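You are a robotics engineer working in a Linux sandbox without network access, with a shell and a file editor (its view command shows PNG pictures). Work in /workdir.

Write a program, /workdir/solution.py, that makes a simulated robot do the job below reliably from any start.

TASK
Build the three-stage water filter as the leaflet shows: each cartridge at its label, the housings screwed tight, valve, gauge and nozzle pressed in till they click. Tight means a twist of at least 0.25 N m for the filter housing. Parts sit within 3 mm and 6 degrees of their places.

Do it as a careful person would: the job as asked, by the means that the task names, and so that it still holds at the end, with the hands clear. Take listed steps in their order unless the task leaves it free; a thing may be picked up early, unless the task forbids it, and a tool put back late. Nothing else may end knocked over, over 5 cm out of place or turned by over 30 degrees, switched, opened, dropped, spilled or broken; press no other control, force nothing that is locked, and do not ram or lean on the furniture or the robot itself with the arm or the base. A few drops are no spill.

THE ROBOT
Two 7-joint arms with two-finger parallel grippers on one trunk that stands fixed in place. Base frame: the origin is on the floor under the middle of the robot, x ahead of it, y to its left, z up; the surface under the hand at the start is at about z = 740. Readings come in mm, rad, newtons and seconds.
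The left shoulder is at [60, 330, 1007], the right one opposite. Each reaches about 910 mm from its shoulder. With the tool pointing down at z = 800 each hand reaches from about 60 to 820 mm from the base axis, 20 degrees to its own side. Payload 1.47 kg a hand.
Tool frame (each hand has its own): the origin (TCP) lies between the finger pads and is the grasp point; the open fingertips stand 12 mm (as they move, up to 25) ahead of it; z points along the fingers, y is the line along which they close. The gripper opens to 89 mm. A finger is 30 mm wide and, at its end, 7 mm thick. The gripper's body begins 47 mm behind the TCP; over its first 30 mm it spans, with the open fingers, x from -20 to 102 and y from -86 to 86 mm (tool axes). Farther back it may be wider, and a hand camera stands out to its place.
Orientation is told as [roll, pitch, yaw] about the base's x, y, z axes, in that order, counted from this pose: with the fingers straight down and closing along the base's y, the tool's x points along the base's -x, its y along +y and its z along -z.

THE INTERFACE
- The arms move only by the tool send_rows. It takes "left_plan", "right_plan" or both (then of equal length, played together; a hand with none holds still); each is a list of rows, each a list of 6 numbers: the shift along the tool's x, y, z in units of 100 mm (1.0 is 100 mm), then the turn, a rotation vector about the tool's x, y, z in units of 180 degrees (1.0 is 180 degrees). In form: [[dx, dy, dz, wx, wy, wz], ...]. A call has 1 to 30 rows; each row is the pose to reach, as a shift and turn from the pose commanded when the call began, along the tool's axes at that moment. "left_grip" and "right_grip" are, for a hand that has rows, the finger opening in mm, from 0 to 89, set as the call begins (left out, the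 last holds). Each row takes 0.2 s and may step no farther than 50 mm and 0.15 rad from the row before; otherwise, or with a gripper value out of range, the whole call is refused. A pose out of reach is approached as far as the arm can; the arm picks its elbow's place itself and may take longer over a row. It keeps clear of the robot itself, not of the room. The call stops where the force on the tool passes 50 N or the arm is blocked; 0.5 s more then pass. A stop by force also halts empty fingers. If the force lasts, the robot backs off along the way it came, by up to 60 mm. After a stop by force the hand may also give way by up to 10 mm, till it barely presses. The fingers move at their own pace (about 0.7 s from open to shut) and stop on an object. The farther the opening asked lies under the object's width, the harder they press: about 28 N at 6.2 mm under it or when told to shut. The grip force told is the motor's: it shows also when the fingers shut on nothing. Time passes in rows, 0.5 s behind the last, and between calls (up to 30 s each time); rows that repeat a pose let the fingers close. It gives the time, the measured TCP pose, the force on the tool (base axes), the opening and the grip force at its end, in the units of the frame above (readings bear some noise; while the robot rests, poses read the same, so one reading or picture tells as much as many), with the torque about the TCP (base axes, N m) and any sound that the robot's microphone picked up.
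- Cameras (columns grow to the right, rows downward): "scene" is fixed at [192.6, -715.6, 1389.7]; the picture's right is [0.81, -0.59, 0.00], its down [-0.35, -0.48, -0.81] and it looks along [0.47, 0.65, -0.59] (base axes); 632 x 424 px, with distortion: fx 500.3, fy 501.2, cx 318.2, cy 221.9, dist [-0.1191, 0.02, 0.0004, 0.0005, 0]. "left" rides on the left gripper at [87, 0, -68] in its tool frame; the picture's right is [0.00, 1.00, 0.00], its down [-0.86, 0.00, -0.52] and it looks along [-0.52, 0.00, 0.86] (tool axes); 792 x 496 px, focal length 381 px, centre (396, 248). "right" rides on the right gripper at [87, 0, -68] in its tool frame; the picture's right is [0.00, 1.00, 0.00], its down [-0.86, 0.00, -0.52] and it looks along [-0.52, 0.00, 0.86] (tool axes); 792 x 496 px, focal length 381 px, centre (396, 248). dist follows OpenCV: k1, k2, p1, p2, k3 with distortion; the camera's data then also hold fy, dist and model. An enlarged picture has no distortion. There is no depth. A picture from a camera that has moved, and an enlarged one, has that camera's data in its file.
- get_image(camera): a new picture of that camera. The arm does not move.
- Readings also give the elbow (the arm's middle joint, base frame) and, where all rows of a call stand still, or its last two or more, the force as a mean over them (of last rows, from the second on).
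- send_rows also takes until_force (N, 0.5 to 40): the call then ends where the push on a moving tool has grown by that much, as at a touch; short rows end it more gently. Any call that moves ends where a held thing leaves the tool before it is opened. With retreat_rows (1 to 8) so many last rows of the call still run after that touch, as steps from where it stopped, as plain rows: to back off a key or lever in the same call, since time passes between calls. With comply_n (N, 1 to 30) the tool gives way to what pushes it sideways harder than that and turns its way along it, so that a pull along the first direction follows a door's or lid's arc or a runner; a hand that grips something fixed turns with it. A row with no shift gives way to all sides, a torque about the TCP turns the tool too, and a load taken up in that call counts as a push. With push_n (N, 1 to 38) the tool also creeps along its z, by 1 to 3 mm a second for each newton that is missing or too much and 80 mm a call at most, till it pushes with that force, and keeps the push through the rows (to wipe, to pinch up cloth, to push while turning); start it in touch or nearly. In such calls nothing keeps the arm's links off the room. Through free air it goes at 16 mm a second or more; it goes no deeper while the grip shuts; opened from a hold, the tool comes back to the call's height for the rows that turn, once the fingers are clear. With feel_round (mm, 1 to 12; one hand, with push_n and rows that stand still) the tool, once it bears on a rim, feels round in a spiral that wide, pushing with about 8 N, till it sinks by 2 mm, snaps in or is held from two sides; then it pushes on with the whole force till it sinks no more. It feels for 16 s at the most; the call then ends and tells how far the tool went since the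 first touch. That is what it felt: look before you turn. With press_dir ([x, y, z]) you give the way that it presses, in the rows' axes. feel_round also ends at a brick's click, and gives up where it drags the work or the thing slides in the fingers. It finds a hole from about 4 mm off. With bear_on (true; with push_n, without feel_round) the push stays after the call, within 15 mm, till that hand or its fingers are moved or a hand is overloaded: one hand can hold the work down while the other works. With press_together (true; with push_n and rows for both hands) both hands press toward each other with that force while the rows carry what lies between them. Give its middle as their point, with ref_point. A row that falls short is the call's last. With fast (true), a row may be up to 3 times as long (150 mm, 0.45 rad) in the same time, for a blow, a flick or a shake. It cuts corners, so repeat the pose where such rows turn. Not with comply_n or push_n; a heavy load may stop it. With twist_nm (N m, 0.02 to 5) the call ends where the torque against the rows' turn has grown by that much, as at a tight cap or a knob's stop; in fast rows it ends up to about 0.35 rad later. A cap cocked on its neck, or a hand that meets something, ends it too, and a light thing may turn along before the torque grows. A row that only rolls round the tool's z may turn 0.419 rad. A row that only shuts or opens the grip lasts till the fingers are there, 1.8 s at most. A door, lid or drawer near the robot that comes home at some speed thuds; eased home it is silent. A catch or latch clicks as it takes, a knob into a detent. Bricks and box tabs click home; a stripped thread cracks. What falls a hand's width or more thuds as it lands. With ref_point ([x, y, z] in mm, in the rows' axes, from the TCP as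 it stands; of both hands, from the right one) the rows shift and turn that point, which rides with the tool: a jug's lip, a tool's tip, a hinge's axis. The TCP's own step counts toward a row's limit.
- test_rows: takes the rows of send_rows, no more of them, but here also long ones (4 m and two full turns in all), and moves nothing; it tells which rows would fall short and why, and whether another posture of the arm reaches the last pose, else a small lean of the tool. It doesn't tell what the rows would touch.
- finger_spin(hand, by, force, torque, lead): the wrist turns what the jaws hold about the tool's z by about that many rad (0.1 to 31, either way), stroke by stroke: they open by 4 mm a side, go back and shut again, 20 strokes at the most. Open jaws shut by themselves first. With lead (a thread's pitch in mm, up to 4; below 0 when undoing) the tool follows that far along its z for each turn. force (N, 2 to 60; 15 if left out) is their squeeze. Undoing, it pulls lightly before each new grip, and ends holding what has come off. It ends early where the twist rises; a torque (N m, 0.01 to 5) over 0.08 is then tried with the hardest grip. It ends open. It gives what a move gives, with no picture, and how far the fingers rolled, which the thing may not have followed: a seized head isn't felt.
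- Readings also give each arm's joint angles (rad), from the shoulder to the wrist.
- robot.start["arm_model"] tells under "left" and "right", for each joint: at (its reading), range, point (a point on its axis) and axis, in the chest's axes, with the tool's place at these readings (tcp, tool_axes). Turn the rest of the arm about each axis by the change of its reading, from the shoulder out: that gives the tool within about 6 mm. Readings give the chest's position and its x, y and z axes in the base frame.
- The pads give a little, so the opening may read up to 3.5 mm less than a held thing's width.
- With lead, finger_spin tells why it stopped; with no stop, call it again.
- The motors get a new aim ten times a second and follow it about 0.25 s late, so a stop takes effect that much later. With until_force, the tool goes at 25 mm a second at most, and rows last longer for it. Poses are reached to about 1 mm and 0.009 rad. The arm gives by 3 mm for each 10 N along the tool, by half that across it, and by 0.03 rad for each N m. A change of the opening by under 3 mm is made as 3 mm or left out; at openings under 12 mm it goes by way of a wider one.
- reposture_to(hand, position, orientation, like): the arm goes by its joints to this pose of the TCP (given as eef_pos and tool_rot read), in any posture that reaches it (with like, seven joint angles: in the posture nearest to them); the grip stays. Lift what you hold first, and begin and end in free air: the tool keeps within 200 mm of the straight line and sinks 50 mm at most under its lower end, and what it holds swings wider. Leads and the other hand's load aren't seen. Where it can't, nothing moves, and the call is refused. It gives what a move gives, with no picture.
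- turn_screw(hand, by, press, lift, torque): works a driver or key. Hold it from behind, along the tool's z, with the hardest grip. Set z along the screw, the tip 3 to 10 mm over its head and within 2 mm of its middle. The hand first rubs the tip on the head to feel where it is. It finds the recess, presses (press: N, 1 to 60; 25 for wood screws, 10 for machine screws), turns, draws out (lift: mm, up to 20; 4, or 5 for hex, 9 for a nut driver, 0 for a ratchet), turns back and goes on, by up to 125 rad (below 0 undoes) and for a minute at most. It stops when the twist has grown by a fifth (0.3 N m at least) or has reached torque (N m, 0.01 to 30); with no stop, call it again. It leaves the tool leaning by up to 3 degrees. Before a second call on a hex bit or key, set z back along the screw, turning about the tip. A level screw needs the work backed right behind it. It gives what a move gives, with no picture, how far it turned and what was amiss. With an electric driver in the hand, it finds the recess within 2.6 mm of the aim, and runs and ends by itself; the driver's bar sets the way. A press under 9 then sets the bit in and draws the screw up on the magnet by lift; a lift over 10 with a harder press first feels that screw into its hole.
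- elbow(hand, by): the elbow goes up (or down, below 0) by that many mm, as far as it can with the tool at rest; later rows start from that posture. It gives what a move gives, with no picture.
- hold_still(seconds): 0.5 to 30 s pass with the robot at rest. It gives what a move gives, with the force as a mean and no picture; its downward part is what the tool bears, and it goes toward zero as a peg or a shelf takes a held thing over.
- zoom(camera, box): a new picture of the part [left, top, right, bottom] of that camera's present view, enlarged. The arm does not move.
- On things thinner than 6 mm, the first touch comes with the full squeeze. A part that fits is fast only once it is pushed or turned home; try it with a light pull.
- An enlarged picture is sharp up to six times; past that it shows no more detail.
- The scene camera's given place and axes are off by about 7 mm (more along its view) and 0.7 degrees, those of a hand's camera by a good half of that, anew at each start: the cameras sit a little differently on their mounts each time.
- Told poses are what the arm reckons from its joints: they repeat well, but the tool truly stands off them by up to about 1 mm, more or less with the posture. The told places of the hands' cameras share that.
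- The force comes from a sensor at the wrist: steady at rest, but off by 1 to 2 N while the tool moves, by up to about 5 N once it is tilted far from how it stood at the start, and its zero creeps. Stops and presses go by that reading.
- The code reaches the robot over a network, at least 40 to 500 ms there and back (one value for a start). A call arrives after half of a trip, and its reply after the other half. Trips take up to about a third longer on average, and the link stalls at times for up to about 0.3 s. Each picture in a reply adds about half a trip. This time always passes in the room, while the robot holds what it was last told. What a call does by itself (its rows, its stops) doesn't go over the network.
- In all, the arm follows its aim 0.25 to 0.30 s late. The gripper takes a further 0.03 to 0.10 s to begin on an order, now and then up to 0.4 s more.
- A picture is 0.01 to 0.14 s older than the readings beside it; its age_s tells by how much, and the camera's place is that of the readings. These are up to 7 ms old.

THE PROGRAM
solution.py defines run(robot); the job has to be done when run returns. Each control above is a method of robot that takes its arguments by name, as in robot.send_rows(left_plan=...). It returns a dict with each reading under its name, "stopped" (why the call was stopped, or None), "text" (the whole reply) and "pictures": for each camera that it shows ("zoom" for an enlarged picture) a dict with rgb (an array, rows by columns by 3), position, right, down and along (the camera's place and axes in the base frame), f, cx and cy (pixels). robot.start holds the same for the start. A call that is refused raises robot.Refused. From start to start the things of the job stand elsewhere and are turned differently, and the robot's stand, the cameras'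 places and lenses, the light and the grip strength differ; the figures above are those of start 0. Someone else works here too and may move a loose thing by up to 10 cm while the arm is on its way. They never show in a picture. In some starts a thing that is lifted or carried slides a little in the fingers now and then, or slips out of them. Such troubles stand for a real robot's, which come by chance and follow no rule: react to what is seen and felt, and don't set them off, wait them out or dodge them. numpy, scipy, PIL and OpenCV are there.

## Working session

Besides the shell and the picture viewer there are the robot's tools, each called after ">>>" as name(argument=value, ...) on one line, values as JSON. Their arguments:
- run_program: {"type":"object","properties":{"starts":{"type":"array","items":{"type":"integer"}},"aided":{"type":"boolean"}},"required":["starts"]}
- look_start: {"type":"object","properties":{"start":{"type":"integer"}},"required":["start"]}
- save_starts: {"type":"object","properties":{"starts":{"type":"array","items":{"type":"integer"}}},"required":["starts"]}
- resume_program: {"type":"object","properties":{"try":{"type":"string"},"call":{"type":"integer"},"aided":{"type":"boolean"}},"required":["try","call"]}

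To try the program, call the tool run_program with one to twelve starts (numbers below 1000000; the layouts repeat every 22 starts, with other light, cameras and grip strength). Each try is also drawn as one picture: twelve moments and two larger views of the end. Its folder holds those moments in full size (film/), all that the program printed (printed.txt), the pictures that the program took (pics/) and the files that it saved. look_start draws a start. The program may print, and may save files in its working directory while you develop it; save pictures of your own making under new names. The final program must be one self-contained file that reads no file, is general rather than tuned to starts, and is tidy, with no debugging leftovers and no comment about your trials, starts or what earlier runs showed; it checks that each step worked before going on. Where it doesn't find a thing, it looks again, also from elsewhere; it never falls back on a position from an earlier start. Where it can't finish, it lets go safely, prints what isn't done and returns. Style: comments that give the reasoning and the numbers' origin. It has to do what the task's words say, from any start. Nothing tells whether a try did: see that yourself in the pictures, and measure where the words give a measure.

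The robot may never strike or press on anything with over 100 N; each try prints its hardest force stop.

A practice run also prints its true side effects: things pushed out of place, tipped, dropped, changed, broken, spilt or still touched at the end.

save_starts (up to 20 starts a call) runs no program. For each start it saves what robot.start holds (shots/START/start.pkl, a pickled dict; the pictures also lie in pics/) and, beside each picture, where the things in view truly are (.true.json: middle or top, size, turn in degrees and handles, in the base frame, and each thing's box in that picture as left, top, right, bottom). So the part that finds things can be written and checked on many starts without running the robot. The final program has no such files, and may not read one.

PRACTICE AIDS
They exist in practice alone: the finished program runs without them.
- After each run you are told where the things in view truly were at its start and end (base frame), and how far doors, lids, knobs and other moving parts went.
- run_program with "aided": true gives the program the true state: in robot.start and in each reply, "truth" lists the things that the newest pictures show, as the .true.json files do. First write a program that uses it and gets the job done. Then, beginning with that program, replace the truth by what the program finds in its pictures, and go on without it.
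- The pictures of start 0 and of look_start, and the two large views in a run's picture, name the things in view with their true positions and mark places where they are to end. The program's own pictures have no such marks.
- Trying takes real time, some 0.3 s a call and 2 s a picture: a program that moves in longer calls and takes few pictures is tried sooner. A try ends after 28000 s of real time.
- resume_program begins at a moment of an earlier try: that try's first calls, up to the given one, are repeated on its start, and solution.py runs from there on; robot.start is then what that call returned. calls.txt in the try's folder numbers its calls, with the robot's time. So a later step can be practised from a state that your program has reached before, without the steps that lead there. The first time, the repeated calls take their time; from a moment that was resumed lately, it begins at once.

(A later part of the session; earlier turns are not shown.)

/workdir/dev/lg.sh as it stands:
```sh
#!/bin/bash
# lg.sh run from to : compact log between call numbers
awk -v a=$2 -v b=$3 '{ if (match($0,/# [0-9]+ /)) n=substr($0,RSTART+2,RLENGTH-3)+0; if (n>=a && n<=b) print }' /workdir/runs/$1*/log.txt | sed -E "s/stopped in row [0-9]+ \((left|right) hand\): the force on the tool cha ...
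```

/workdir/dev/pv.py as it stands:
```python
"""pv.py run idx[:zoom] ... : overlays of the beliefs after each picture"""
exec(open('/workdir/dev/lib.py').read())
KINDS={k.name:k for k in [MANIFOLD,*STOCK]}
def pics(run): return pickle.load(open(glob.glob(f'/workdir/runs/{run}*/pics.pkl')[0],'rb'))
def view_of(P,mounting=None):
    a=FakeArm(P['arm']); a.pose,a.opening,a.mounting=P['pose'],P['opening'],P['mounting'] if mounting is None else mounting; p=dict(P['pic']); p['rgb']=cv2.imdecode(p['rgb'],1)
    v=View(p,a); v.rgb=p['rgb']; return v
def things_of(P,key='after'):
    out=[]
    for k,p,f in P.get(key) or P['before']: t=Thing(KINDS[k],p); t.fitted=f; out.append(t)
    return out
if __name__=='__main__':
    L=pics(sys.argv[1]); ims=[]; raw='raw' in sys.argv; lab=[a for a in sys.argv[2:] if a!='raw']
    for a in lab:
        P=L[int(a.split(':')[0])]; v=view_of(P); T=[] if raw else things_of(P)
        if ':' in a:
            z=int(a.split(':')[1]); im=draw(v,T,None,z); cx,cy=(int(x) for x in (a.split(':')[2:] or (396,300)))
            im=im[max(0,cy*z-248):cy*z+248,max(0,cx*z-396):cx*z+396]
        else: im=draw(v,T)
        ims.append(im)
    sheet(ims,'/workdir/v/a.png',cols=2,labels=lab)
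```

```bash
cd /workdir && dev/lg.sh 042_start1 222 238 'repo|pictures_from'; echo; dev/lg.sh 042_start1 278 292 'repo|pictures_from'; echo;  dev/lg.sh 042_start1 690 752 'repo|pictures_from'; echo;  dev/lg.sh 042_start1 875 893 'repo|pictures_from'
```

```text
 # 222 403s R send 1 {g: 66.0} [ 521.2 -236.8 859. ] F [ 0. -0.1 0. ] w 65.9 
 # 223 404s R send 1 [ 520.6 -214.8 859.1] F [ 0. -0.4 -0.1] w 65.9 
 # 224 410s R send 30 {u: 5} [ 520.1 -214.4 783.5] F [ 0.2 -0.1 0. ] w 65.9 
 # 225 412s R send 5 {u: 5} [ 520.4 -214.5 771.6] F [ 0. -0.1 -0.2] w 65.9 
 # 226 413s R send 2 [ 519.6 -208.7 771.8] F [ 0.1 -0.2 -0.2] w 65.9 
 # 227 415s R send 8 [ 519.8 -198.3 782. ] F [ 0. -0.1 0. ] w 65.9 
 # 228 417s R send 6 [ 520.4 -198.2 851.3] F [-0.1 -0.1 -0.2] w 65.9 
 # 229 picture 56 right cock
 gone? seal holder False moved 4.7 err [1.7 0.9 0.5] tilt 0/0 yaw 180/-91.0
 < cock off [ 0. 2.1 -1.3] err [ 0.7 1.2 -0.3] tilt 1/0 yaw -0/-103.0
 > come_to seal ring
 # 230 419s R send 1 {g: 20.0} [ 520.1 -198.1 851.3] F [ 0.1 -0.2 -0.1] w 19.5 
 # 231 420s R send 2 [ 520.6 -227.7 859.2] F [ 0. -0.2 -0.2] w 19.5 
 # 232 picture 57 right come_to
 < come_to right lean 0/0 cost 0.8 w 6 s 0 o 20 back 0/0 err [ 0.7 1.4 -0.3] tilt 1/0 yaw 0/-103.0
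 # 233 427s R send 28 {u: 5} [ 521.1 -227.9 789.2] F [0.1 0. 0. ] w 19.5 
 # 234 429s R send 12 {u: 2} [ 521. -227.9 786.2] F [0. 0.1 0.3] w 19.5 TOUCH
 # 235 430s R send 7 {u: 2} [ 521.1 -227.9 786.2] F [0.2 0. 0.5] w 19.5 TOUCH
 # 236 431s R send 1 [ 521.1 -227.9 786.2] F [0. 0. 0.3] w 19.5 
 # 237 432s R send 1 {g: 0.0} [ 521. -227.9 786.3] F [-0.1 -0.1 0.5] w 0.0 
Trying again, as the fingers did not close on the seal ring.
> recover
 # 238 434s R send 1 {g: 14.0} [ 520.9 -227.9 786.3] F [ 0.1 0.1 -0.1] w 14.1 

 # 278 504s R send 30 {u: 5} [ 522.1 -193.6 784.1] F [-0.1 0.2 -0.4] w 66.4 
 # 279 506s R send 5 {u: 5} [ 521.5 -193.3 771.3] F [ 0.1 0.1 -0.2] w 66.4 
 # 280 507s R send 2 [ 522. -187.4 772.3] F [ 0. -0.1 -0.5] w 66.4 
 # 281 509s R send 8 [ 522.4 -177.1 781.8] F [ 0. 0.1 -0.3] w 66.4 
 # 282 511s R send 6 [ 522.3 -177.5 851.4] F [-0.1 -0.1 -0.4] w 66.4 
 # 283 picture 67 right cock
 gone? seal holder False moved 4.7 err [0.9 1.2 0.5] tilt 0/0 yaw 174/-96.0
 < cock off [-0. 2.1 -1.2] err [ 0.4 1.2 -0.2] tilt 1/0 yaw -0/-109.0
 > come_to seal ring
 # 284 513s R send 1 {g: 20.0} [ 522.3 -177.5 851.1] F [-0.1 -0.1 -0.3] w 19.5 
 # 285 514s R send 2 [ 520.3 -206.7 859.1] F [ 0. 0.1 -0.4] w 19.5 
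 # 286 picture 68 right come_to
 < come_to right lean 0/0 cost 0.8 w 6 s 0 o 20 back 0/0 err [ 0.4 1. -0.2] tilt 1/0 yaw 0/-109.0
 # 287 521s R send 28 {u: 5} [ 520.6 -207.4 788.5] F [-0.1 0.1 -0.3] w 19.5 
 # 288 523s R send 12 {u: 2} [ 520.3 -207.5 786.2] F [0. 0.1 0.1] w 19.5 TOUCH
 # 289 524s R send 7 {u: 2} [ 520.4 -207.5 786.2] F [0. 0. 0.2] w 19.5 TOUCH
 # 290 525s R send 1 [ 520.4 -207.5 786.2] F [-0.2 0.2 0. ] w 19.5 
 # 291 526s R send 1 {g: 0.0} [ 520.1 -207.6 786.3] F [-0.2 0. -0.2] w 0.0 
Trying again, as the fingers did not close on the seal ring.
> recover
 # 292 528s R send 1 {g: 14.0} [ 520.1 -207.5 786.2] F [ 0. 0.2 -0.2] w 14.1 

 # 690 1646s R send 7 [592.6 235.6 893.9] F [-0.5 -0.3 0. ] w 41.3 
> seat inlet valve
 > inspect inlet valve
 # 693 1653s R send 1 {g: 89.0} [544.8 238.8 929.1] F [-0.2 -0.2 -0.1] w 88.8 
 < inspect foot 777.1 err [ 0.3 1.4 -0.1] tilt 3/3 yaw 93/-177.0
 # 703 1669s L send 1 {g: 26.0} [ 250.3 480.4 1129.8] F [-0.4 0.6 0. ] w 25.9 
 # 706 1678s L send 18 {u: 5} [616.9 240.7 856.9] F [-0.4 0.6 -0.1] w 25.9 
 # 707 1680s L send 1 {g: 0.0} [616.8 240.6 857.1] F [-0.8 0.2 0.3] w 11.5 
 # 708 1683s L send 13 [613.2 238.9 857.8] F [-1.4 0.2 3.2] w 11.5 
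 > press
 # 709 1684s L send 1 [613.6 239. 857.8] F [-2.6 0.6 7.1] w 11.5 
 # 710 1685s L send 1 [614.2 238.7 857.8] F [-2.1 0.8 10.7] w 11.5 
 # 711 1686s L send 1 [613.4 239.1 857.3] F [-0.9 1.9 13.8] w 11.5 
 # 712 1686s L send 1 [613. 239. 857.] F [ 0.6 2. 15.9] w 11.5 
 # 713 1687s L send 1 [613.1 238.2 856.5] F [ 0.5 2.6 20.4] w 11.5 
 # 714 1688s L send 1 [612.6 238.2 856.1] F [ 0.8 1.4 23.3] w 11.5 
 # 715 1689s L send 1 [612.8 237.7 855.6] F [-0.1 1.1 27.8] w 11.5 
 # 716 1691s L send 1 [611.9 237.2 851.5] F [0.1 0. 0. ] w 11.5 stopped in row 1 (left hand): the force on the tool passed its limit at 50 N (the readings are from after the stop)
Trying again, as stopped in row 1 (left hand): the force on the tool passed its limit at 50 N (the readings are from after the stop)
> recover
 # 717 1692s L send 1 {g: 25.5} [611.8 237.3 851.3] F [-0.6 0.7 0. ] w 25.6 
 # 718 1693s L send 2 [612.1 237.9 896.6] F [-0.4 0.7 -0.1] w 25.6 
 # 720 1697s L send 1 {g: 89.0} [611.8 137.2 980.5] F [-0.4 0.6 -0.1] w 88.8 
 > take_stock
 < take_stock missing []
> seat inlet valve
 > inspect inlet valve
 < inspect foot 773.1 err [1. 0.5 1. ] tilt 1/0 yaw -179/-90.0
== 13 pressure gauge call 735 t 1718 cpu 155
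> take pressure gauge
 > come_to pressure gauge
 # 736 1724s L send 1 {g: 51.98} [596.4 267.2 944.2] F [-0.5 0.6 0.1] w 52.0 
 # 739 1732s L send 2 [741.6 -97.5 859.5] F [-1.1 0.5 -0.1] w 52.0 
 # 740 picture 125 left come_to
 gone? pressure gauge False moved 2.5 err [ 2.7 -0.8 0. ] tilt 0/0 yaw 0/-7.0
 < come_to left lean 30/30 cost 1.1 w 38 s 0 o 52 back 0/0 err [ 2.7 -0.8 0. ] tilt 0/0 yaw 0/-7.0
 # 741 1734s L send 1 [741.4 -99.9 860.4] F [-1.1 0.4 0.1] w 52.0 
 # 742 1740s L send 28 {u: 5} [741.3 -99.8 790.3] F [-1. 0.3 0. ] w 52.0 
 # 743 1742s L send 1 {g: 0.0} [741.3 -99.7 790.4] F [-1.2 0.3 0. ] w 37.6 
 # 744 1744s L send 10 {u: 14} [741.6 -99.9 820.6] F [-1.2 0.3 -0.6] w 37.6 
> insert pressure gauge
 # 745 1746s L send 4 [741.1 -99.7 910. ] F [-1.2 0.3 -0.7] w 37.6 
 # 747 1751s L send 19 [737.8 112. 909.7] F [-0.7 0.5 -0.5] w 37.6 
 # 749 1753s L send 18 [718. 148.8 911.7] F [-0.6 0.7 -0.1] w 37.6 ['left hand out of reach, approached as far as the arm can: row 6 (row 6: the arm is stretched; short by 7.0 mm and 0.122 rad)']
Trying again, as the left arm falls short of its goal.
> recover
 > set_down
 # 752 1758s L send 4 [443.6 -21.9 829.7] F [ 0.4 1.3 -0.7] Tz 0.06 w 37.6 

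 < inspect foot 777.5 err [ 1.4 1.5 -0. ] tilt 2/2 yaw -166/-165.0
 # 877 1970s R send 1 {g: 22.0} [640.6 -64.2 944.2] F [-0.2 -0.1 0.3] w 22.1 
 # 879 1974s R send 1 [643.3 -98.9 895.9] F [ 0. -0.2 0.2] w 22.1 
 # 880 1978s R send 18 {u: 5} [643.1 -98.9 850.8] F [0. 0. 0.3] w 22.1 
 # 881 1979s R send 1 {g: 0.0} [643.2 -99. 851.1] F [ 0. -0.1 0.5] w 8.0 
 # 882 1982s R send 11 [640.1 -95.7 851.9] F [-2.1 1.8 4. ] w 8.0 
 # 883 1983s R send 1 [640. -95.8 851.9] F [-2.3 2.5 3.3] w 8.0 
 > press
 # 884 1984s R send 1 [640.2 -96.2 851.9] F [-3.6 2.9 5.9] w 8.0 
 # 885 1985s R send 1 [640.8 -95.9 851.6] F [-4.8 3.9 10.3] w 8.0 
 # 886 1986s R send 1 [640.6 -95.6 851.2] F [-7.4 4.7 14. ] w 8.0 
 # 887 1987s R send 1 [641.1 -96.7 850.7] F [-8.3 4.9 17.1] w 8.0 
 # 888 1988s R send 1 [641.1 -97.8 850.1] F [-8.3 4.7 20.8] w 8.0 
 # 889 1988s R send 1 [641.3 -97.5 849.6] F [-7.6 3.7 24. ] w 8.0 
 # 890 1989s R send 1 [641. -97.5 849.4] F [-7.9 3.5 27.2] w 8.0 
 # 891 1990s R send 1 [640.1 -97.4 845.5] F [-1.6 1.6 1.6] w 8.0 stopped in row 1 (right hand): the force on the tool passed its limit at 50 N (the readings are from after the stop)
Trying again, as stopped in row 1 (right hand): the force on the tool passed its limit at 50 N (the readings are from after the stop)
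> recover
 # 892 1992s R send 1 {g: 22.0} [641.1 -97.7 845.1] F [ 0.1 -0.1 0.2] w 22.1 
 # 893 1993s R send 3 [640.6 -97.6 904.8] F [ 0.1 -0.1 0.2] w 22.1 
```

```bash
cd /workdir && grep -E "cock off|come_to (left|right)|Trying|^== |g.*: 0.0|seal holder" runs/042_start1/log.txt | head -80 | cut -c1-200 | sed -E 's/ +/ /g'; cat /tmp/dry.txt | tail -n +5
```

```text
== 0 seal ring call 89 t 137 cpu 48
 < come_to left lean 8/8 cost 2.7 w 6 s 0 o 20 back 0/0 err [1. 0.5 0. ] tilt 0/0 yaw 0/-88.0
 < cock off [-0.1 -2.7 -0.1] err [ 0.9 0.8 -0.1] tilt 5/5 yaw 0/-90.0
 < come_to left lean 16/16 cost 3.0 w 6 s 0 o 20 back 0/0 err [ 1.1 0.8 -0.1] tilt 5/5 yaw 0/-90.0
 # 111 209s L send 1 {'left_grip': 0.0} [ 538.3 -207.1 790. ] F [-0.1 -0.1 0.9] Tz 0.05 w 4.0 
Trying again, as the fingers did not close on the seal ring.
 gone? seal holder False moved 2.8 err [1. 1.4 0.5] tilt 0/0 yaw -177/-87.0
 < come_to right lean 16/16 cost 3.0 w 6 s 0 o 20 back 0/0 err [0.3 1.1 0. ] tilt 0/0 yaw -0/-87.0
 gone? seal holder False moved 2.0 err [0.6 1.3 0.5] tilt 0/0 yaw -175/-86.0
 < cock off [ 0.3 4.4 -0.7] err [ 0.6 1.9 -0.7] tilt 6/7 yaw 0/-88.0
 < come_to right lean 16/16 cost 3.0 w 6 s 0 o 20 back 0/0 err [ 0.7 1.6 -0.7] tilt 6/7 yaw 0/-88.0
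 # 144 272s R send 1 {'right_grip': 0.0} [ 703.7 -232.3 790.7] F [ 0.8 -0.8 1.8] Tz -0.03 w 4.8 
== 1 seal ring call 158 t 295 cpu 62
 gone? seal holder False moved 2.8 err [1. 1.4 0.5] tilt 0/0 yaw -175/-85.0
 < come_to right lean 0/0 cost 0.9 w 6 s 0 o 20 back 0/0 err [0.9 0.8 0. ] tilt 0/0 yaw 0/-85.0
 gone? seal holder False moved 2.5 err [0.9 0.9 0.5] tilt 0/0 yaw -175/-85.0
 < cock off [-0.1 -4.2 -0.7] err [ 0.9 1.7 -0.7] tilt 6/7 yaw 0/-87.0
 < come_to right lean 0/0 cost 0.9 w 6 s 0 o 20 back 0/0 err [ 0.9 1.6 -0.7] tilt 6/7 yaw -0/-87.0
 # 179 333s R send 1 {'right_grip': 0.0} [ 610.5 -201.5 786.3] F [ 0.2 0. -0.1] Tz 0.0 w 9.9 
== 2 seal ring call 193 t 354 cpu 65
 gone? seal holder False moved 2.2 err [1.5 1.4 0.5] tilt 0/0 yaw -175/-85.0
 < come_to right lean 0/0 cost 0.8 w 6 s 0 o 20 back 0/0 err [1.5 1.3 0. ] tilt 0/0 yaw 0/-97.0
 gone? seal holder False moved 3.4 err [0.9 1.8 0.5] tilt 0/0 yaw -176/-86.0
 < cock off [-0.4 1.6 -1.1] err [ 0.7 1.4 -0.1] tilt 1/0 yaw -0/-100.0
 < come_to right lean 0/0 cost 0.8 w 6 s 0 o 20 back 0/0 err [ 0.6 1.3 -0.1] tilt 1/0 yaw 0/-100.0
 gone? seal holder False moved 4.1 err [1.6 0.9 0.5] tilt 0/0 yaw -178/-88.0
 < cock off [-0.2 1.3 -1.2] err [ 1.4 0.7 -0.2] tilt 1/0 yaw -0/-101.0
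 < come_to right lean 0/0 cost 0.8 w 6 s 0 o 20 back 0/0 err [ 1.4 0.8 -0.2] tilt 1/0 yaw 0/-101.0
 gone? seal holder False moved 4.7 err [1.7 0.9 0.5] tilt 0/0 yaw 180/-91.0
 < cock off [ 0. 2.1 -1.3] err [ 0.7 1.2 -0.3] tilt 1/0 yaw -0/-103.0
 < come_to right lean 0/0 cost 0.8 w 6 s 0 o 20 back 0/0 err [ 0.7 1.4 -0.3] tilt 1/0 yaw 0/-103.0
 # 237 432s R send 1 {'right_grip': 0.0} [ 521. -227.9 786.3] F [-0.1 -0.1 0.5] Tz 0.01 w 0.0 
Trying again, as the fingers did not close on the seal ring.
 < come_to right lean 0/0 cost 0.8 w 6 s 0 o 20 back 0/0 err [1. 1.4 0. ] tilt 0/0 yaw 0/-104.0
 gone? seal holder False moved 3.0 err [1. 1.4 0.5] tilt 0/0 yaw 178/-92.0
 < cock off [ 0.2 2.1 -1.2] err [ 1.3 0.9 -0.2] tilt 1/0 yaw -0/-106.0
 < come_to right lean 0/0 cost 0.8 w 6 s 0 o 20 back 0/0 err [ 1.4 0.8 -0.2] tilt 1/0 yaw 0/-106.0
 gone? seal holder False moved 3.6 err [1.1 1. 0.5] tilt 0/0 yaw 176/-94.0
 < cock off [ 0.1 1.5 -1.1] err [ 0.4 0.6 -0.1] tilt 1/0 yaw -0/-107.0
 < come_to right lean 0/0 cost 0.8 w 6 s 0 o 20 back 0/0 err [ 0.5 1. -0.1] tilt 1/0 yaw 0/-107.0
 gone? seal holder False moved 4.7 err [0.9 1.2 0.5] tilt 0/0 yaw 174/-96.0
 < cock off [-0. 2.1 -1.2] err [ 0.4 1.2 -0.2] tilt 1/0 yaw -0/-109.0
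 < come_to right lean 0/0 cost 0.8 w 6 s 0 o 20 back 0/0 err [ 0.4 1. -0.2] tilt 1/0 yaw 0/-109.0
 # 291 526s R send 1 {'right_grip': 0.0} [ 520.1 -207.6 786.3] F [-0.2 0. -0.2] Tz -0.01 w 0.0 
Trying again, as the fingers did not close on the seal ring.
 < come_to right lean 0/0 cost 0.8 w 6 s 0 o 20 back 0/0 err [1.1 1.4 0. ] tilt 0/0 yaw 0/-111.0
 gone? seal holder False moved 2.2 err [1.3 1.8 0.5] tilt 0/0 yaw 173/-97.0
 < cock off [ 0.8 2.9 -0.5] err [ 0.8 1.2 -0.5] tilt 5/5 yaw -0/-111.0
 < come_to right lean 0/0 cost 0.8 w 6 s 0 o 20 back 0/0 err [ 1.3 1. -0.5] tilt 5/5 yaw -5/-111.0
 gone? seal holder False moved 2.5 err [1.2 1.1 0.5] tilt 0/0 yaw 172/-98.0
 < cock off [ 4.1 5.4 -0.6] err [ 0.2 0.3 -0.6] tilt 8/12 yaw -0/-115.0
 < come_to right lean 0/0 cost 0.6 w 6 s 0 o 20 back 0/0 err [ 0.8 0.2 -0.6] tilt 8/12 yaw -3/-115.0
 # 338 607s R send 1 {'right_grip': 0.0} [ 513.7 -189.9 786.3] F [-0.1 0. 0.1] Tz 0.01 w 9.6 
== call 354 t 634 cpu 78
 < come_to left lean 15/15 cost 2.0 w 19 s 0 o 33 back 0/0 err [1.1 0.3 0.4] tilt 90/90 yaw 155/155.0
 # 365 682s L send 1 {'left_grip': 0.0} [735.8 113.6 770.3] F [-0.5 0.6 1.7] Tz 0.0 w 19.5 
 < come_to right lean 45/45 cost 2.6 w 33 s 38 o 47 back 0/0 err [-1.1 0.8 0.4] tilt 90/90 yaw -156/-155.0
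 # 389 747s R send 1 {'right_grip': 0.0} [ 835.4 -121.9 771.5] F [0. 0.5 1.9] Tz -0.07 w 18.4 
== 3 core tube call 401 t 773 cpu 119
 < come_to right lean 30/30 cost 0.2 w 13 s 0 o 27 back 0/0 err [1.8 1.3 0. ] tilt 0/0 yaw 3/-87.0
 # 409 791s R send 1 {'right_grip': 0.0} [ 578.1 -345.6 832.6] F [0. 0.7 0.1] Tz 0.06 w 12.8 
== 4 core tube call 427 t 836 cpu 123
 < come_to right lean 15/15 cost 0.1 w 13 s 0 o 27 back 0/0 err [2.1 1.6 0. ] tilt 0/0 yaw 3/-87.0
 # 434 853s R send 1 {'right_grip': 0.0} [ 625.8 -343.3 833.9] F [ 0. 0.1 -0.1] Tz 0.01 w 12.8 
== 5 core tube call 452 t 899 cpu 126
 < come_to right lean 15/15 cost 0.1 w 13 s 0 o 27 back 0/0 err [2. 2. 0.] tilt 0/0 yaw 3/-87.0
 # 458 914s R send 1 {'right_grip': 0.0} [ 675.1 -339.6 833.6] F [ 0.1 0.3 -0.6] Tz 0.0 w 12.8 
== 6 sediment cartridge call 475 t 958 cpu 128
 < come_to left lean 0/0 cost 0.0 w 38 s 0 o 52 back 0/0 err [-0.1 0.3 0. ] tilt 0/0 yaw 0/-119.0
 # 486 982s L send 1 {'left_grip': 0.0} [704.2 316.9 807. ] F [-0.3 0.3 0.2] Tz -0.01 w 36.8 
== 7 carbon cartridge call 499 t 1014 cpu 130
 < come_to left lean 30/30 cost 0.2 w 38 s 0 o 52 back 0/0 err [ 2.1 -0.1 0. ] tilt 0/0 yaw -0/126.0
 # 507 1033s L send 1 {'left_grip': 0.0} [808.8 263.9 806.4] F [-0.6 0. 0.2] Tz 0.02 w 37.6 
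== 8 resin cartridge call 523 t 1072 cpu 133
 < come_to left lean 15/15 cost 0.1 w 38 s 0 o 52 back 0/0 err [1.2 0.5 0. ] tilt 0/0 yaw 0/-57.0
 # 529 1086s L send 1 {'left_grip': 0.0} [546.2 298.6 807. ] F [0.1 0.6 0.2] Tz 0.0 w 38.1 
== 9 filter housing call 543 t 1120 cpu 136
 < come_to left lean 30/60 cost 0.5 w 52 s 0 o 66 back 0/0 err [2.2 1.4 0. ] tilt 90/90 yaw 101/49.0
 # 551 1142s L send 1 {'left_grip': 0.0} [718. 476.9 774. ] F [-1.2 0.2 0.9] Tz 0.1 w 53.6 
 # 575 1253s L send 1 {'left_grip': 0.0} [640.2 157. 943.2] F [-0.5 0.2 0. ] Tz 0.0 w 0.0 
4: srR0/0(0.8) srR0/0(0.8) srR0/0(0.8) [ pgR15/15(0.1)w38> onR45/45(2.7)w60s61> 37s] ctR15/15(0.1) ctR15/15(0.1) ctR15/15(0.1) scL0/0(0.0) ccL15/15(0.1) rcL30/30(0.2) fhL30/60(1.2) fhL40/50(1.5) fhL15/75(1.7) ivL30/60(1.4)w26 pgL0/0(0.0)w38 onL50/40(0.4)w19 62s
5: srR0/0(0.8) srR0/0(0.8) srR8/8(2.5) [ ivR15/15(1.8)w26> SLIDE fitting block [ 0. 38.  0.] 17 onR0/0(2.6)w15> 99s] ctR15/15(0.1) ctR15/15(0.1) ctR15/15(0.1) scL15/15(0.1) ccL15/15(0.1) rcR15/15(0.1) fhL30/60(0.4) fhL60/30(0.5) fhL50/40(1.2) ivL30/60(0.4)w26 pgR30/30(0.2)w38> pgL0/0(0.0)w38 onR40/50(0.4)w19 135s
6: srR0/0(0.8) srR0/0(0.8) srR0/0(0.8) [ ivR30/30(1.6)w64> 21s] ctR15/15(0.1) ctR15/15(0.1) ctR15/15(0.1) scL15/15(0.1) ccL15/15(0.1) rcR0/0(0.0) fhL60/30(0.5) fhL30/60(0.6) fhL60/30(0.5) ivR60/30(0.5)w26 pgR15/15(0.7)w38 onR30/60(2.4)w19 44s
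7: srR0/0(0.8) srR0/0(0.8) srR0/0(0.8) [ pgR0/0(0.8)w41> ivR30/30(1.6)w65> 35s] ctR15/15(0.1) ctR15/15(0.1) ctR15/15(0.0) scR0/0(0.0) ccL30/30(0.2) rcR0/0(0.0) fhL40/50(0.4) fhL40/50(0.7) fhL0/90(2.1) ivL40/50(0.5)w26 pgL60/30(0.3)w38 onR40/50(0.4)w19 57s
8: srR0/0(0.8) srR8/8(2.0) srR24/24(4.7)> srR0/0(0.2) [ ivL30/30(0.6)w23> 27s] ctR15/15(0.1) ctR30/30(0.2) ctL30/30(0.2) scR15/15(0.1) ccR0/0(0.0) rcR30/30(0.2) fhR30/60(0.9) fhR0/0(1.1)> fhR50/40(0.4) fhR30/30(1.0)> fhL50/40(0.4) ivR30/60(0.6)w23 pgR0/0(0.0)w38 onL30/60(0.5)w19 101s
9: srR0/0(0.8) srR0/0(0.8) srR0/0(1.1) [ 4s] ctR15/15(0.1) ctR15/15(0.1) ctR15/15(0.1) scL0/0(0.0) ccL15/15(0.1) rcL30/30(0.2) fhL30/60(0.5) fhL40/50(0.9) fhL12/90(2.7) ivR40/50(0.5)w26 pgR40/40(0.3)w38> pgL0/0(0.0)w38 onR50/40(0.4)w19 39s
10: srR0/0(0.8) srR0/0(0.8) srR0/0(1.2) [ ivR30/30(1.5)w19> onR15/15(2.7)w32> 45s] ctR15/15(0.1) ctR15/15(0.1) ctR15/15(0.1) scL0/0(0.0) ccL15/15(0.1) rcR0/0(0.0) fhL60/30(0.5) fhL51/40(1.2) fhL0/90(1.8) ivL50/40(0.3)w19 pgR40/40(0.5)w38> pgL0/0(0.0)w38 onL60/30(0.4)w19 86s
11: srR0/0(0.8) srR0/0(0.8) srR0/0(1.4) [ onR60/60(2.0)w25s-13> 21s] ctR15/15(0.1) ctR15/15(0.1) ctR15/15(0.1) scL0/0(0.1) ccL15/15(0.1) rcR15/15(0.1) fhL15/15(0.1) fhL50/40(0.5) fhL0/90(1.8) ivR30/60(0.5)w26 pgR30/30(0.8)w38 onR60/30(0.5)w19 38s
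12: srR16/16(2.9) srR0/0(0.8) srR0/0(0.8) [ pgR15/15(0.1)w38> ivL15/15(1.2)w34s-18> 33s] ctR30/30(0.2) ctR15/15(0.1) ctR15/15(0.1) scL0/0(0.0) ccL15/15(0.1) rcL15/15(0.1) fhL40/50(0.5) fhL30/60(0.6) fhL15/15(1.0)> fhR40/50(0.5) ivR60/30(0.5)w26 pgL0/0(0.0)w38 onR40/40(0.8)w38 75s
13: srR16/16(2.9) srR0/0(0.9) srR0/0(0.8) [ pgR15/15(0.1)w38> ivL15/15(1.6)w64> onL60/60(4.0)w12> 58s] ctR30/30(0.2) ctR15/15(0.1) ctR15/15(0.1) scL0/0(0.0) ccL15/15(0.1) rcL15/15(0.1) fhL50/40(1.0) fhL50/40(0.5) fhL32/60(1.5) ivR30/60(0.5)w26 pgL0/0(0.0)w38 onL60/30(0.5)w19 85s
14: srR0/0(1.8) srR0/0(0.8) srR0/0(1.0) [ pgR15/15(0.1)w38> ivL15/15(0.2)w26> onR45/45(1.8)w19> 53s] ctR15/15(0.1) ctR15/15(0.1) ctR15/15(0.1) scL0/0(0.0) ccL0/0(0.0) rcR0/0(0.0) fhL30/60(0.4) fhL50/40(1.1) fhL51/40(1.3) ivL50/40(0.3)w26 pgL0/0(0.0)w38 onL40/50(0.6)w19 75s
15: srR0/0(0.8) srR0/0(0.8) srR0/0(2.0) [ pgR15/15(1.0)w18> ivR15/15(1.8)w63> onR0/0(0.8)w19> 56s] ctR15/15(0.1) ctR15/15(0.1) ctR15/15(0.1) scL0/0(0.0) ccL15/15(0.1) rcR15/15(0.1) fhL30/60(0.6) fhL41/50(1.2) fhL61/30(1.2) ivL30/60(0.4)w26 pgR50/40(0.9)w38 onR40/50(0.4)w19 83s
16: srR0/0(0.8) srR0/0(0.8) srR0/0(1.7) [ ivL30/30(1.2)w29s-10> SLIDE fitting block [ 27. -27.   0.] 31 84s] ctR15/15(0.1) ctR15/15(0.1) ctR15/15(0.1) scL0/0(0.0) ccL15/15(0.1) rcR0/0(0.0) fhL50/40(0.3) fhL60/30(0.6) fhL41/50(1.4) ivR50/40(0.4)w26 pgR15/15(1.5)w38 onR30/60(1.7)w19 111s
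17: srR0/0(0.8) srR0/0(0.8) srR0/0(1.4) [ pgR0/0(0.2)w38> ivR45/45(2.1)w38s34> 35s] ctR15/15(0.1) ctR15/15(0.1) ctR15/15(0.1) scL0/0(0.0) ccL15/15(0.1) rcR0/0(0.0) fhL15/15(0.1) fhL50/40(0.4) fhL15/75(1.4) ivR30/60(0.4)w26 pgL0/0(0.0)w38 onR50/40(1.0)w19 56s
18: srR16/16(2.9) srR0/0(0.8) srR0/0(0.8) [ pgR45/45(0.9)w38> ivR15/15(2.2)w64> 45s] ctR30/30(0.2) ctR15/15(0.1) ctR15/15(0.1) scL0/0(0.0) ccL15/15(0.1) rcR0/0(0.0) fhL30/60(0.5) fhL50/40(0.6) fhL40/50(0.6) ivL60/30(0.3)w26 pgL0/0(0.0)w38 onR15/15(0.5)w38 67s
19: srR0/0(0.8) srR0/0(0.8) srR0/0(1.6) [ ivL30/30(0.4)w26> onR0/0(1.9)w12> 42s] ctR15/15(0.1) ctR15/15(0.1) ctR15/15(0.1) scL15/15(0.1) ccL15/15(0.1) rcR0/0(0.0) fhL30/60(0.4) fhL50/40(0.7) fhL30/60(1.0) ivL30/60(0.4)w26 pgR30/30(0.2)w38> pgL0/0(0.0)w38 onL60/30(0.4)w19 80s
20: srL0/0(1.6) srR0/0(0.9) srR0/0(0.8) [ SLIDE fitting block [ 0. 38.  0.] 46 onR0/0(2.8)w18> 91s] ctR30/30(0.2) ctR15/15(0.1) ctR15/15(0.1) scL15/15(0.1) ccL15/15(0.1) rcL15/15(0.1) fhL30/60(0.5) fhL50/40(0.6) fhL15/75(1.7) ivL0/90(2.3)w26 pgL40/40(0.9)w38 onR50/40(0.3)w19 114s
21: srR0/0(0.8) srR0/0(0.8) srR0/0(0.8) [ ivR30/30(1.3)w31s12> onR0/0(2.3)w12> 42s] ctR15/15(0.1) ctR15/15(0.1) ctR15/15(0.1) scL0/0(0.0) ccL15/15(0.1) rcR15/15(0.1) fhR60/30(0.5) fhL50/40(0.5) fhL30/60(0.5) ivL30/60(0.4)w26 pgR40/40(0.4)w38> pgL0/0(0.0)w38 onR40/50(0.5)w19 81s
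```

```bash
cd /workdir && python3 dev/pv.py 042_start1 33:3:396:260 56:3:396:260 57:3:396:300 67:3:396:260 raw; grep -h -E "cock off" runs/0{32,33,34,39,40,42}*/log.txt | sed -E 's/ +/ /g' | cut -c1-100
```

```text
 < cock off [-1.6 6.8 -0.1] err [-0.1 1. -0.1] tilt 4/5 yaw 0/-81.0
 < cock off [-0. -5. -0.6] err [ 0.5 0.5 -0.6] tilt 7/7 yaw 0/-81.0
 < cock off [-0. -3.9 -0.4] err [ 0.5 0.4 -0.4] tilt 5/6 yaw 0/-81.0
 < cock off [-1.6 6.8 -0.1] err [ 0.1 0.9 -0.1] tilt 3/4 yaw 0/-82.0
 < cock off [-1.2 6.6 -0.7] err [ 0.3 0.7 -0.7] tilt 8/9 yaw 0/-84.0
 < cock off [ 0.1 -4.6 -0.4] err [ 0.2 1.1 -0.4] tilt 6/7 yaw 0/-85.0
 < cock off [ 0.5 -4. -0.4] err [ 0.3 0.7 -0.4] tilt 6/7 yaw 0/-84.0
 < cock off [-0.1 -0.1 -1.1] err [ 0.9 0. -0.1] tilt 1/0 yaw 0/-88.0
 < cock off [-0.4 -7.6 0.9] err [-5.4 24.1 -5.1] tilt 4/90 yaw 0/-178.0
 < cock off [ 2.6 -0.9 -0.8] err [-16.7 21.8 -12.8] tilt 7/90 yaw 0/-117.0
 < cock off [ 7. -4.4 1.2] err [0.8 5.8 3.2] tilt 6/23 yaw 0/-153.0
 < cock off [ 1.3 -1. -0.4] err [-8.1 22.8 4.6] tilt 7/30 yaw 0/-155.0
 < cock off [-0.6 -2.1 0.6] err [-4.9 20.7 6.6] tilt 4/29 yaw -0/-147.0
 < cock off [-0.2 -2.3 0.8] err [-3.3 18.8 5.8] tilt 4/30 yaw -0/-148.0
 < cock off [ 0.6 -1.8 0.4] err [-2.7 25.8 6.4] tilt 4/28 yaw -0/-157.0
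 < cock off [-0.6 -2.2 0.7] err [-3.8 25.8 6.7] tilt 4/28 yaw -0/-157.0
 < cock off [ 0.2 -2.1 0.1] err [-2.9 24.6 6.1] tilt 4/28 yaw 0/-157.0
 < cock off [-0.3 -5.8 -0.4] err [ 0.7 0.3 -0.4] tilt 7/8 yaw -0/-92.0
 < cock off [-0.4 5.8 -0.9] err [-0.2 -0.1 -0.9] tilt 7/8 yaw 0/-89.0
 < cock off [ 0.1 -3.2 -0.2] err [ 0.1 -0.4 -0.2] tilt 5/5 yaw -0/-90.0
 < cock off [-0.2 -2.7 -0.1] err [ 1. 0.1 -0.1] tilt 4/4 yaw 0/-89.0
 < cock off [ 0.3 -2.4 -0. ] err [-0.1 0.3 -0. ] tilt 4/4 yaw 0/-101.0
 < cock off [-2.6 -5.2 -0.5] err [ 0.3 0.2 -0.5] tilt 7/8 yaw -0/-101.0
 < cock off [ 0.3 -5.2 -0.6] err [ 0.9 1.1 -0.6] tilt 7/8 yaw 0/-87.0
 < cock off [-0.4 -3.7 -0.5] err [ 1. 1.2 -0.5] tilt 5/6 yaw 0/-88.0
 < cock off [-0.8 -5.5 -0.3] err [ 0.3 0.5 -0.3] tilt 7/8 yaw -0/-91.0
 < cock off [-0.3 5.2 -0.7] err [ 0.6 -0.4 -0.7] tilt 7/8 yaw 0/-90.0
 < cock off [ 5.4 -1.4 -1. ] err [ 0.8 -0.4 -1. ] tilt 7/8 yaw 0/-90.0
 < cock off [-0.1 -2.7 -0.1] err [ 0.9 0.8 -0.1] tilt 5/5 yaw 0/-90.0
 < cock off [ 0.3 4.4 -0.7] err [ 0.6 1.9 -0.7] tilt 6/7 yaw 0/-88.0
 < cock off [-0.1 -4.2 -0.7] err [ 0.9 1.7 -0.7] tilt 6/7 yaw 0/-87.0
 < cock off [-0.4 1.6 -1.1] err [ 0.7 1.4 -0.1] tilt 1/0 yaw -0/-100.0
 < cock off [-0.2 1.3 -1.2] err [ 1.4 0.7 -0.2] tilt 1/0 yaw -0/-101.0
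 < cock off [ 0. 2.1 -1.3] err [ 0.7 1.2 -0.3] tilt 1/0 yaw -0/-103.0
 < cock off [ 0.2 2.1 -1.2] err [ 1.3 0.9 -0.2] tilt 1/0 yaw -0/-106.0
 < cock off [ 0.1 1.5 -1.1] err [ 0.4 0.6 -0.1] tilt 1/0 yaw -0/-107.0
 < cock off [-0. 2.1 -1.2] err [ 0.4 1.2 -0.2] tilt 1/0 yaw -0/-109.0
 < cock off [ 0.8 2.9 -0.5] err [ 0.8 1.2 -0.5] tilt 5/5 yaw -0/-111.0
 < cock off [ 4.1 5.4 -0.6] err [ 0.2 0.3 -0.6] tilt 8/12 yaw -0/-115.0
 < cock off [-0.6 -4.8 -0.3] err [ 0.3 0.4 -0.3] tilt 7/7 yaw -0/-91.0
 < cock off [ 0. 4.8 -0.5] err [ 1.2 -0.2 -0.5] tilt 7/7 yaw 0/-89.0
 < cock off [ 4.4 -1.1 -0.5] err [ 0.7 -0.8 -0.5] tilt 6/6 yaw -0/-89.0grep: runs/033*/log.txt: No such file or directory
```

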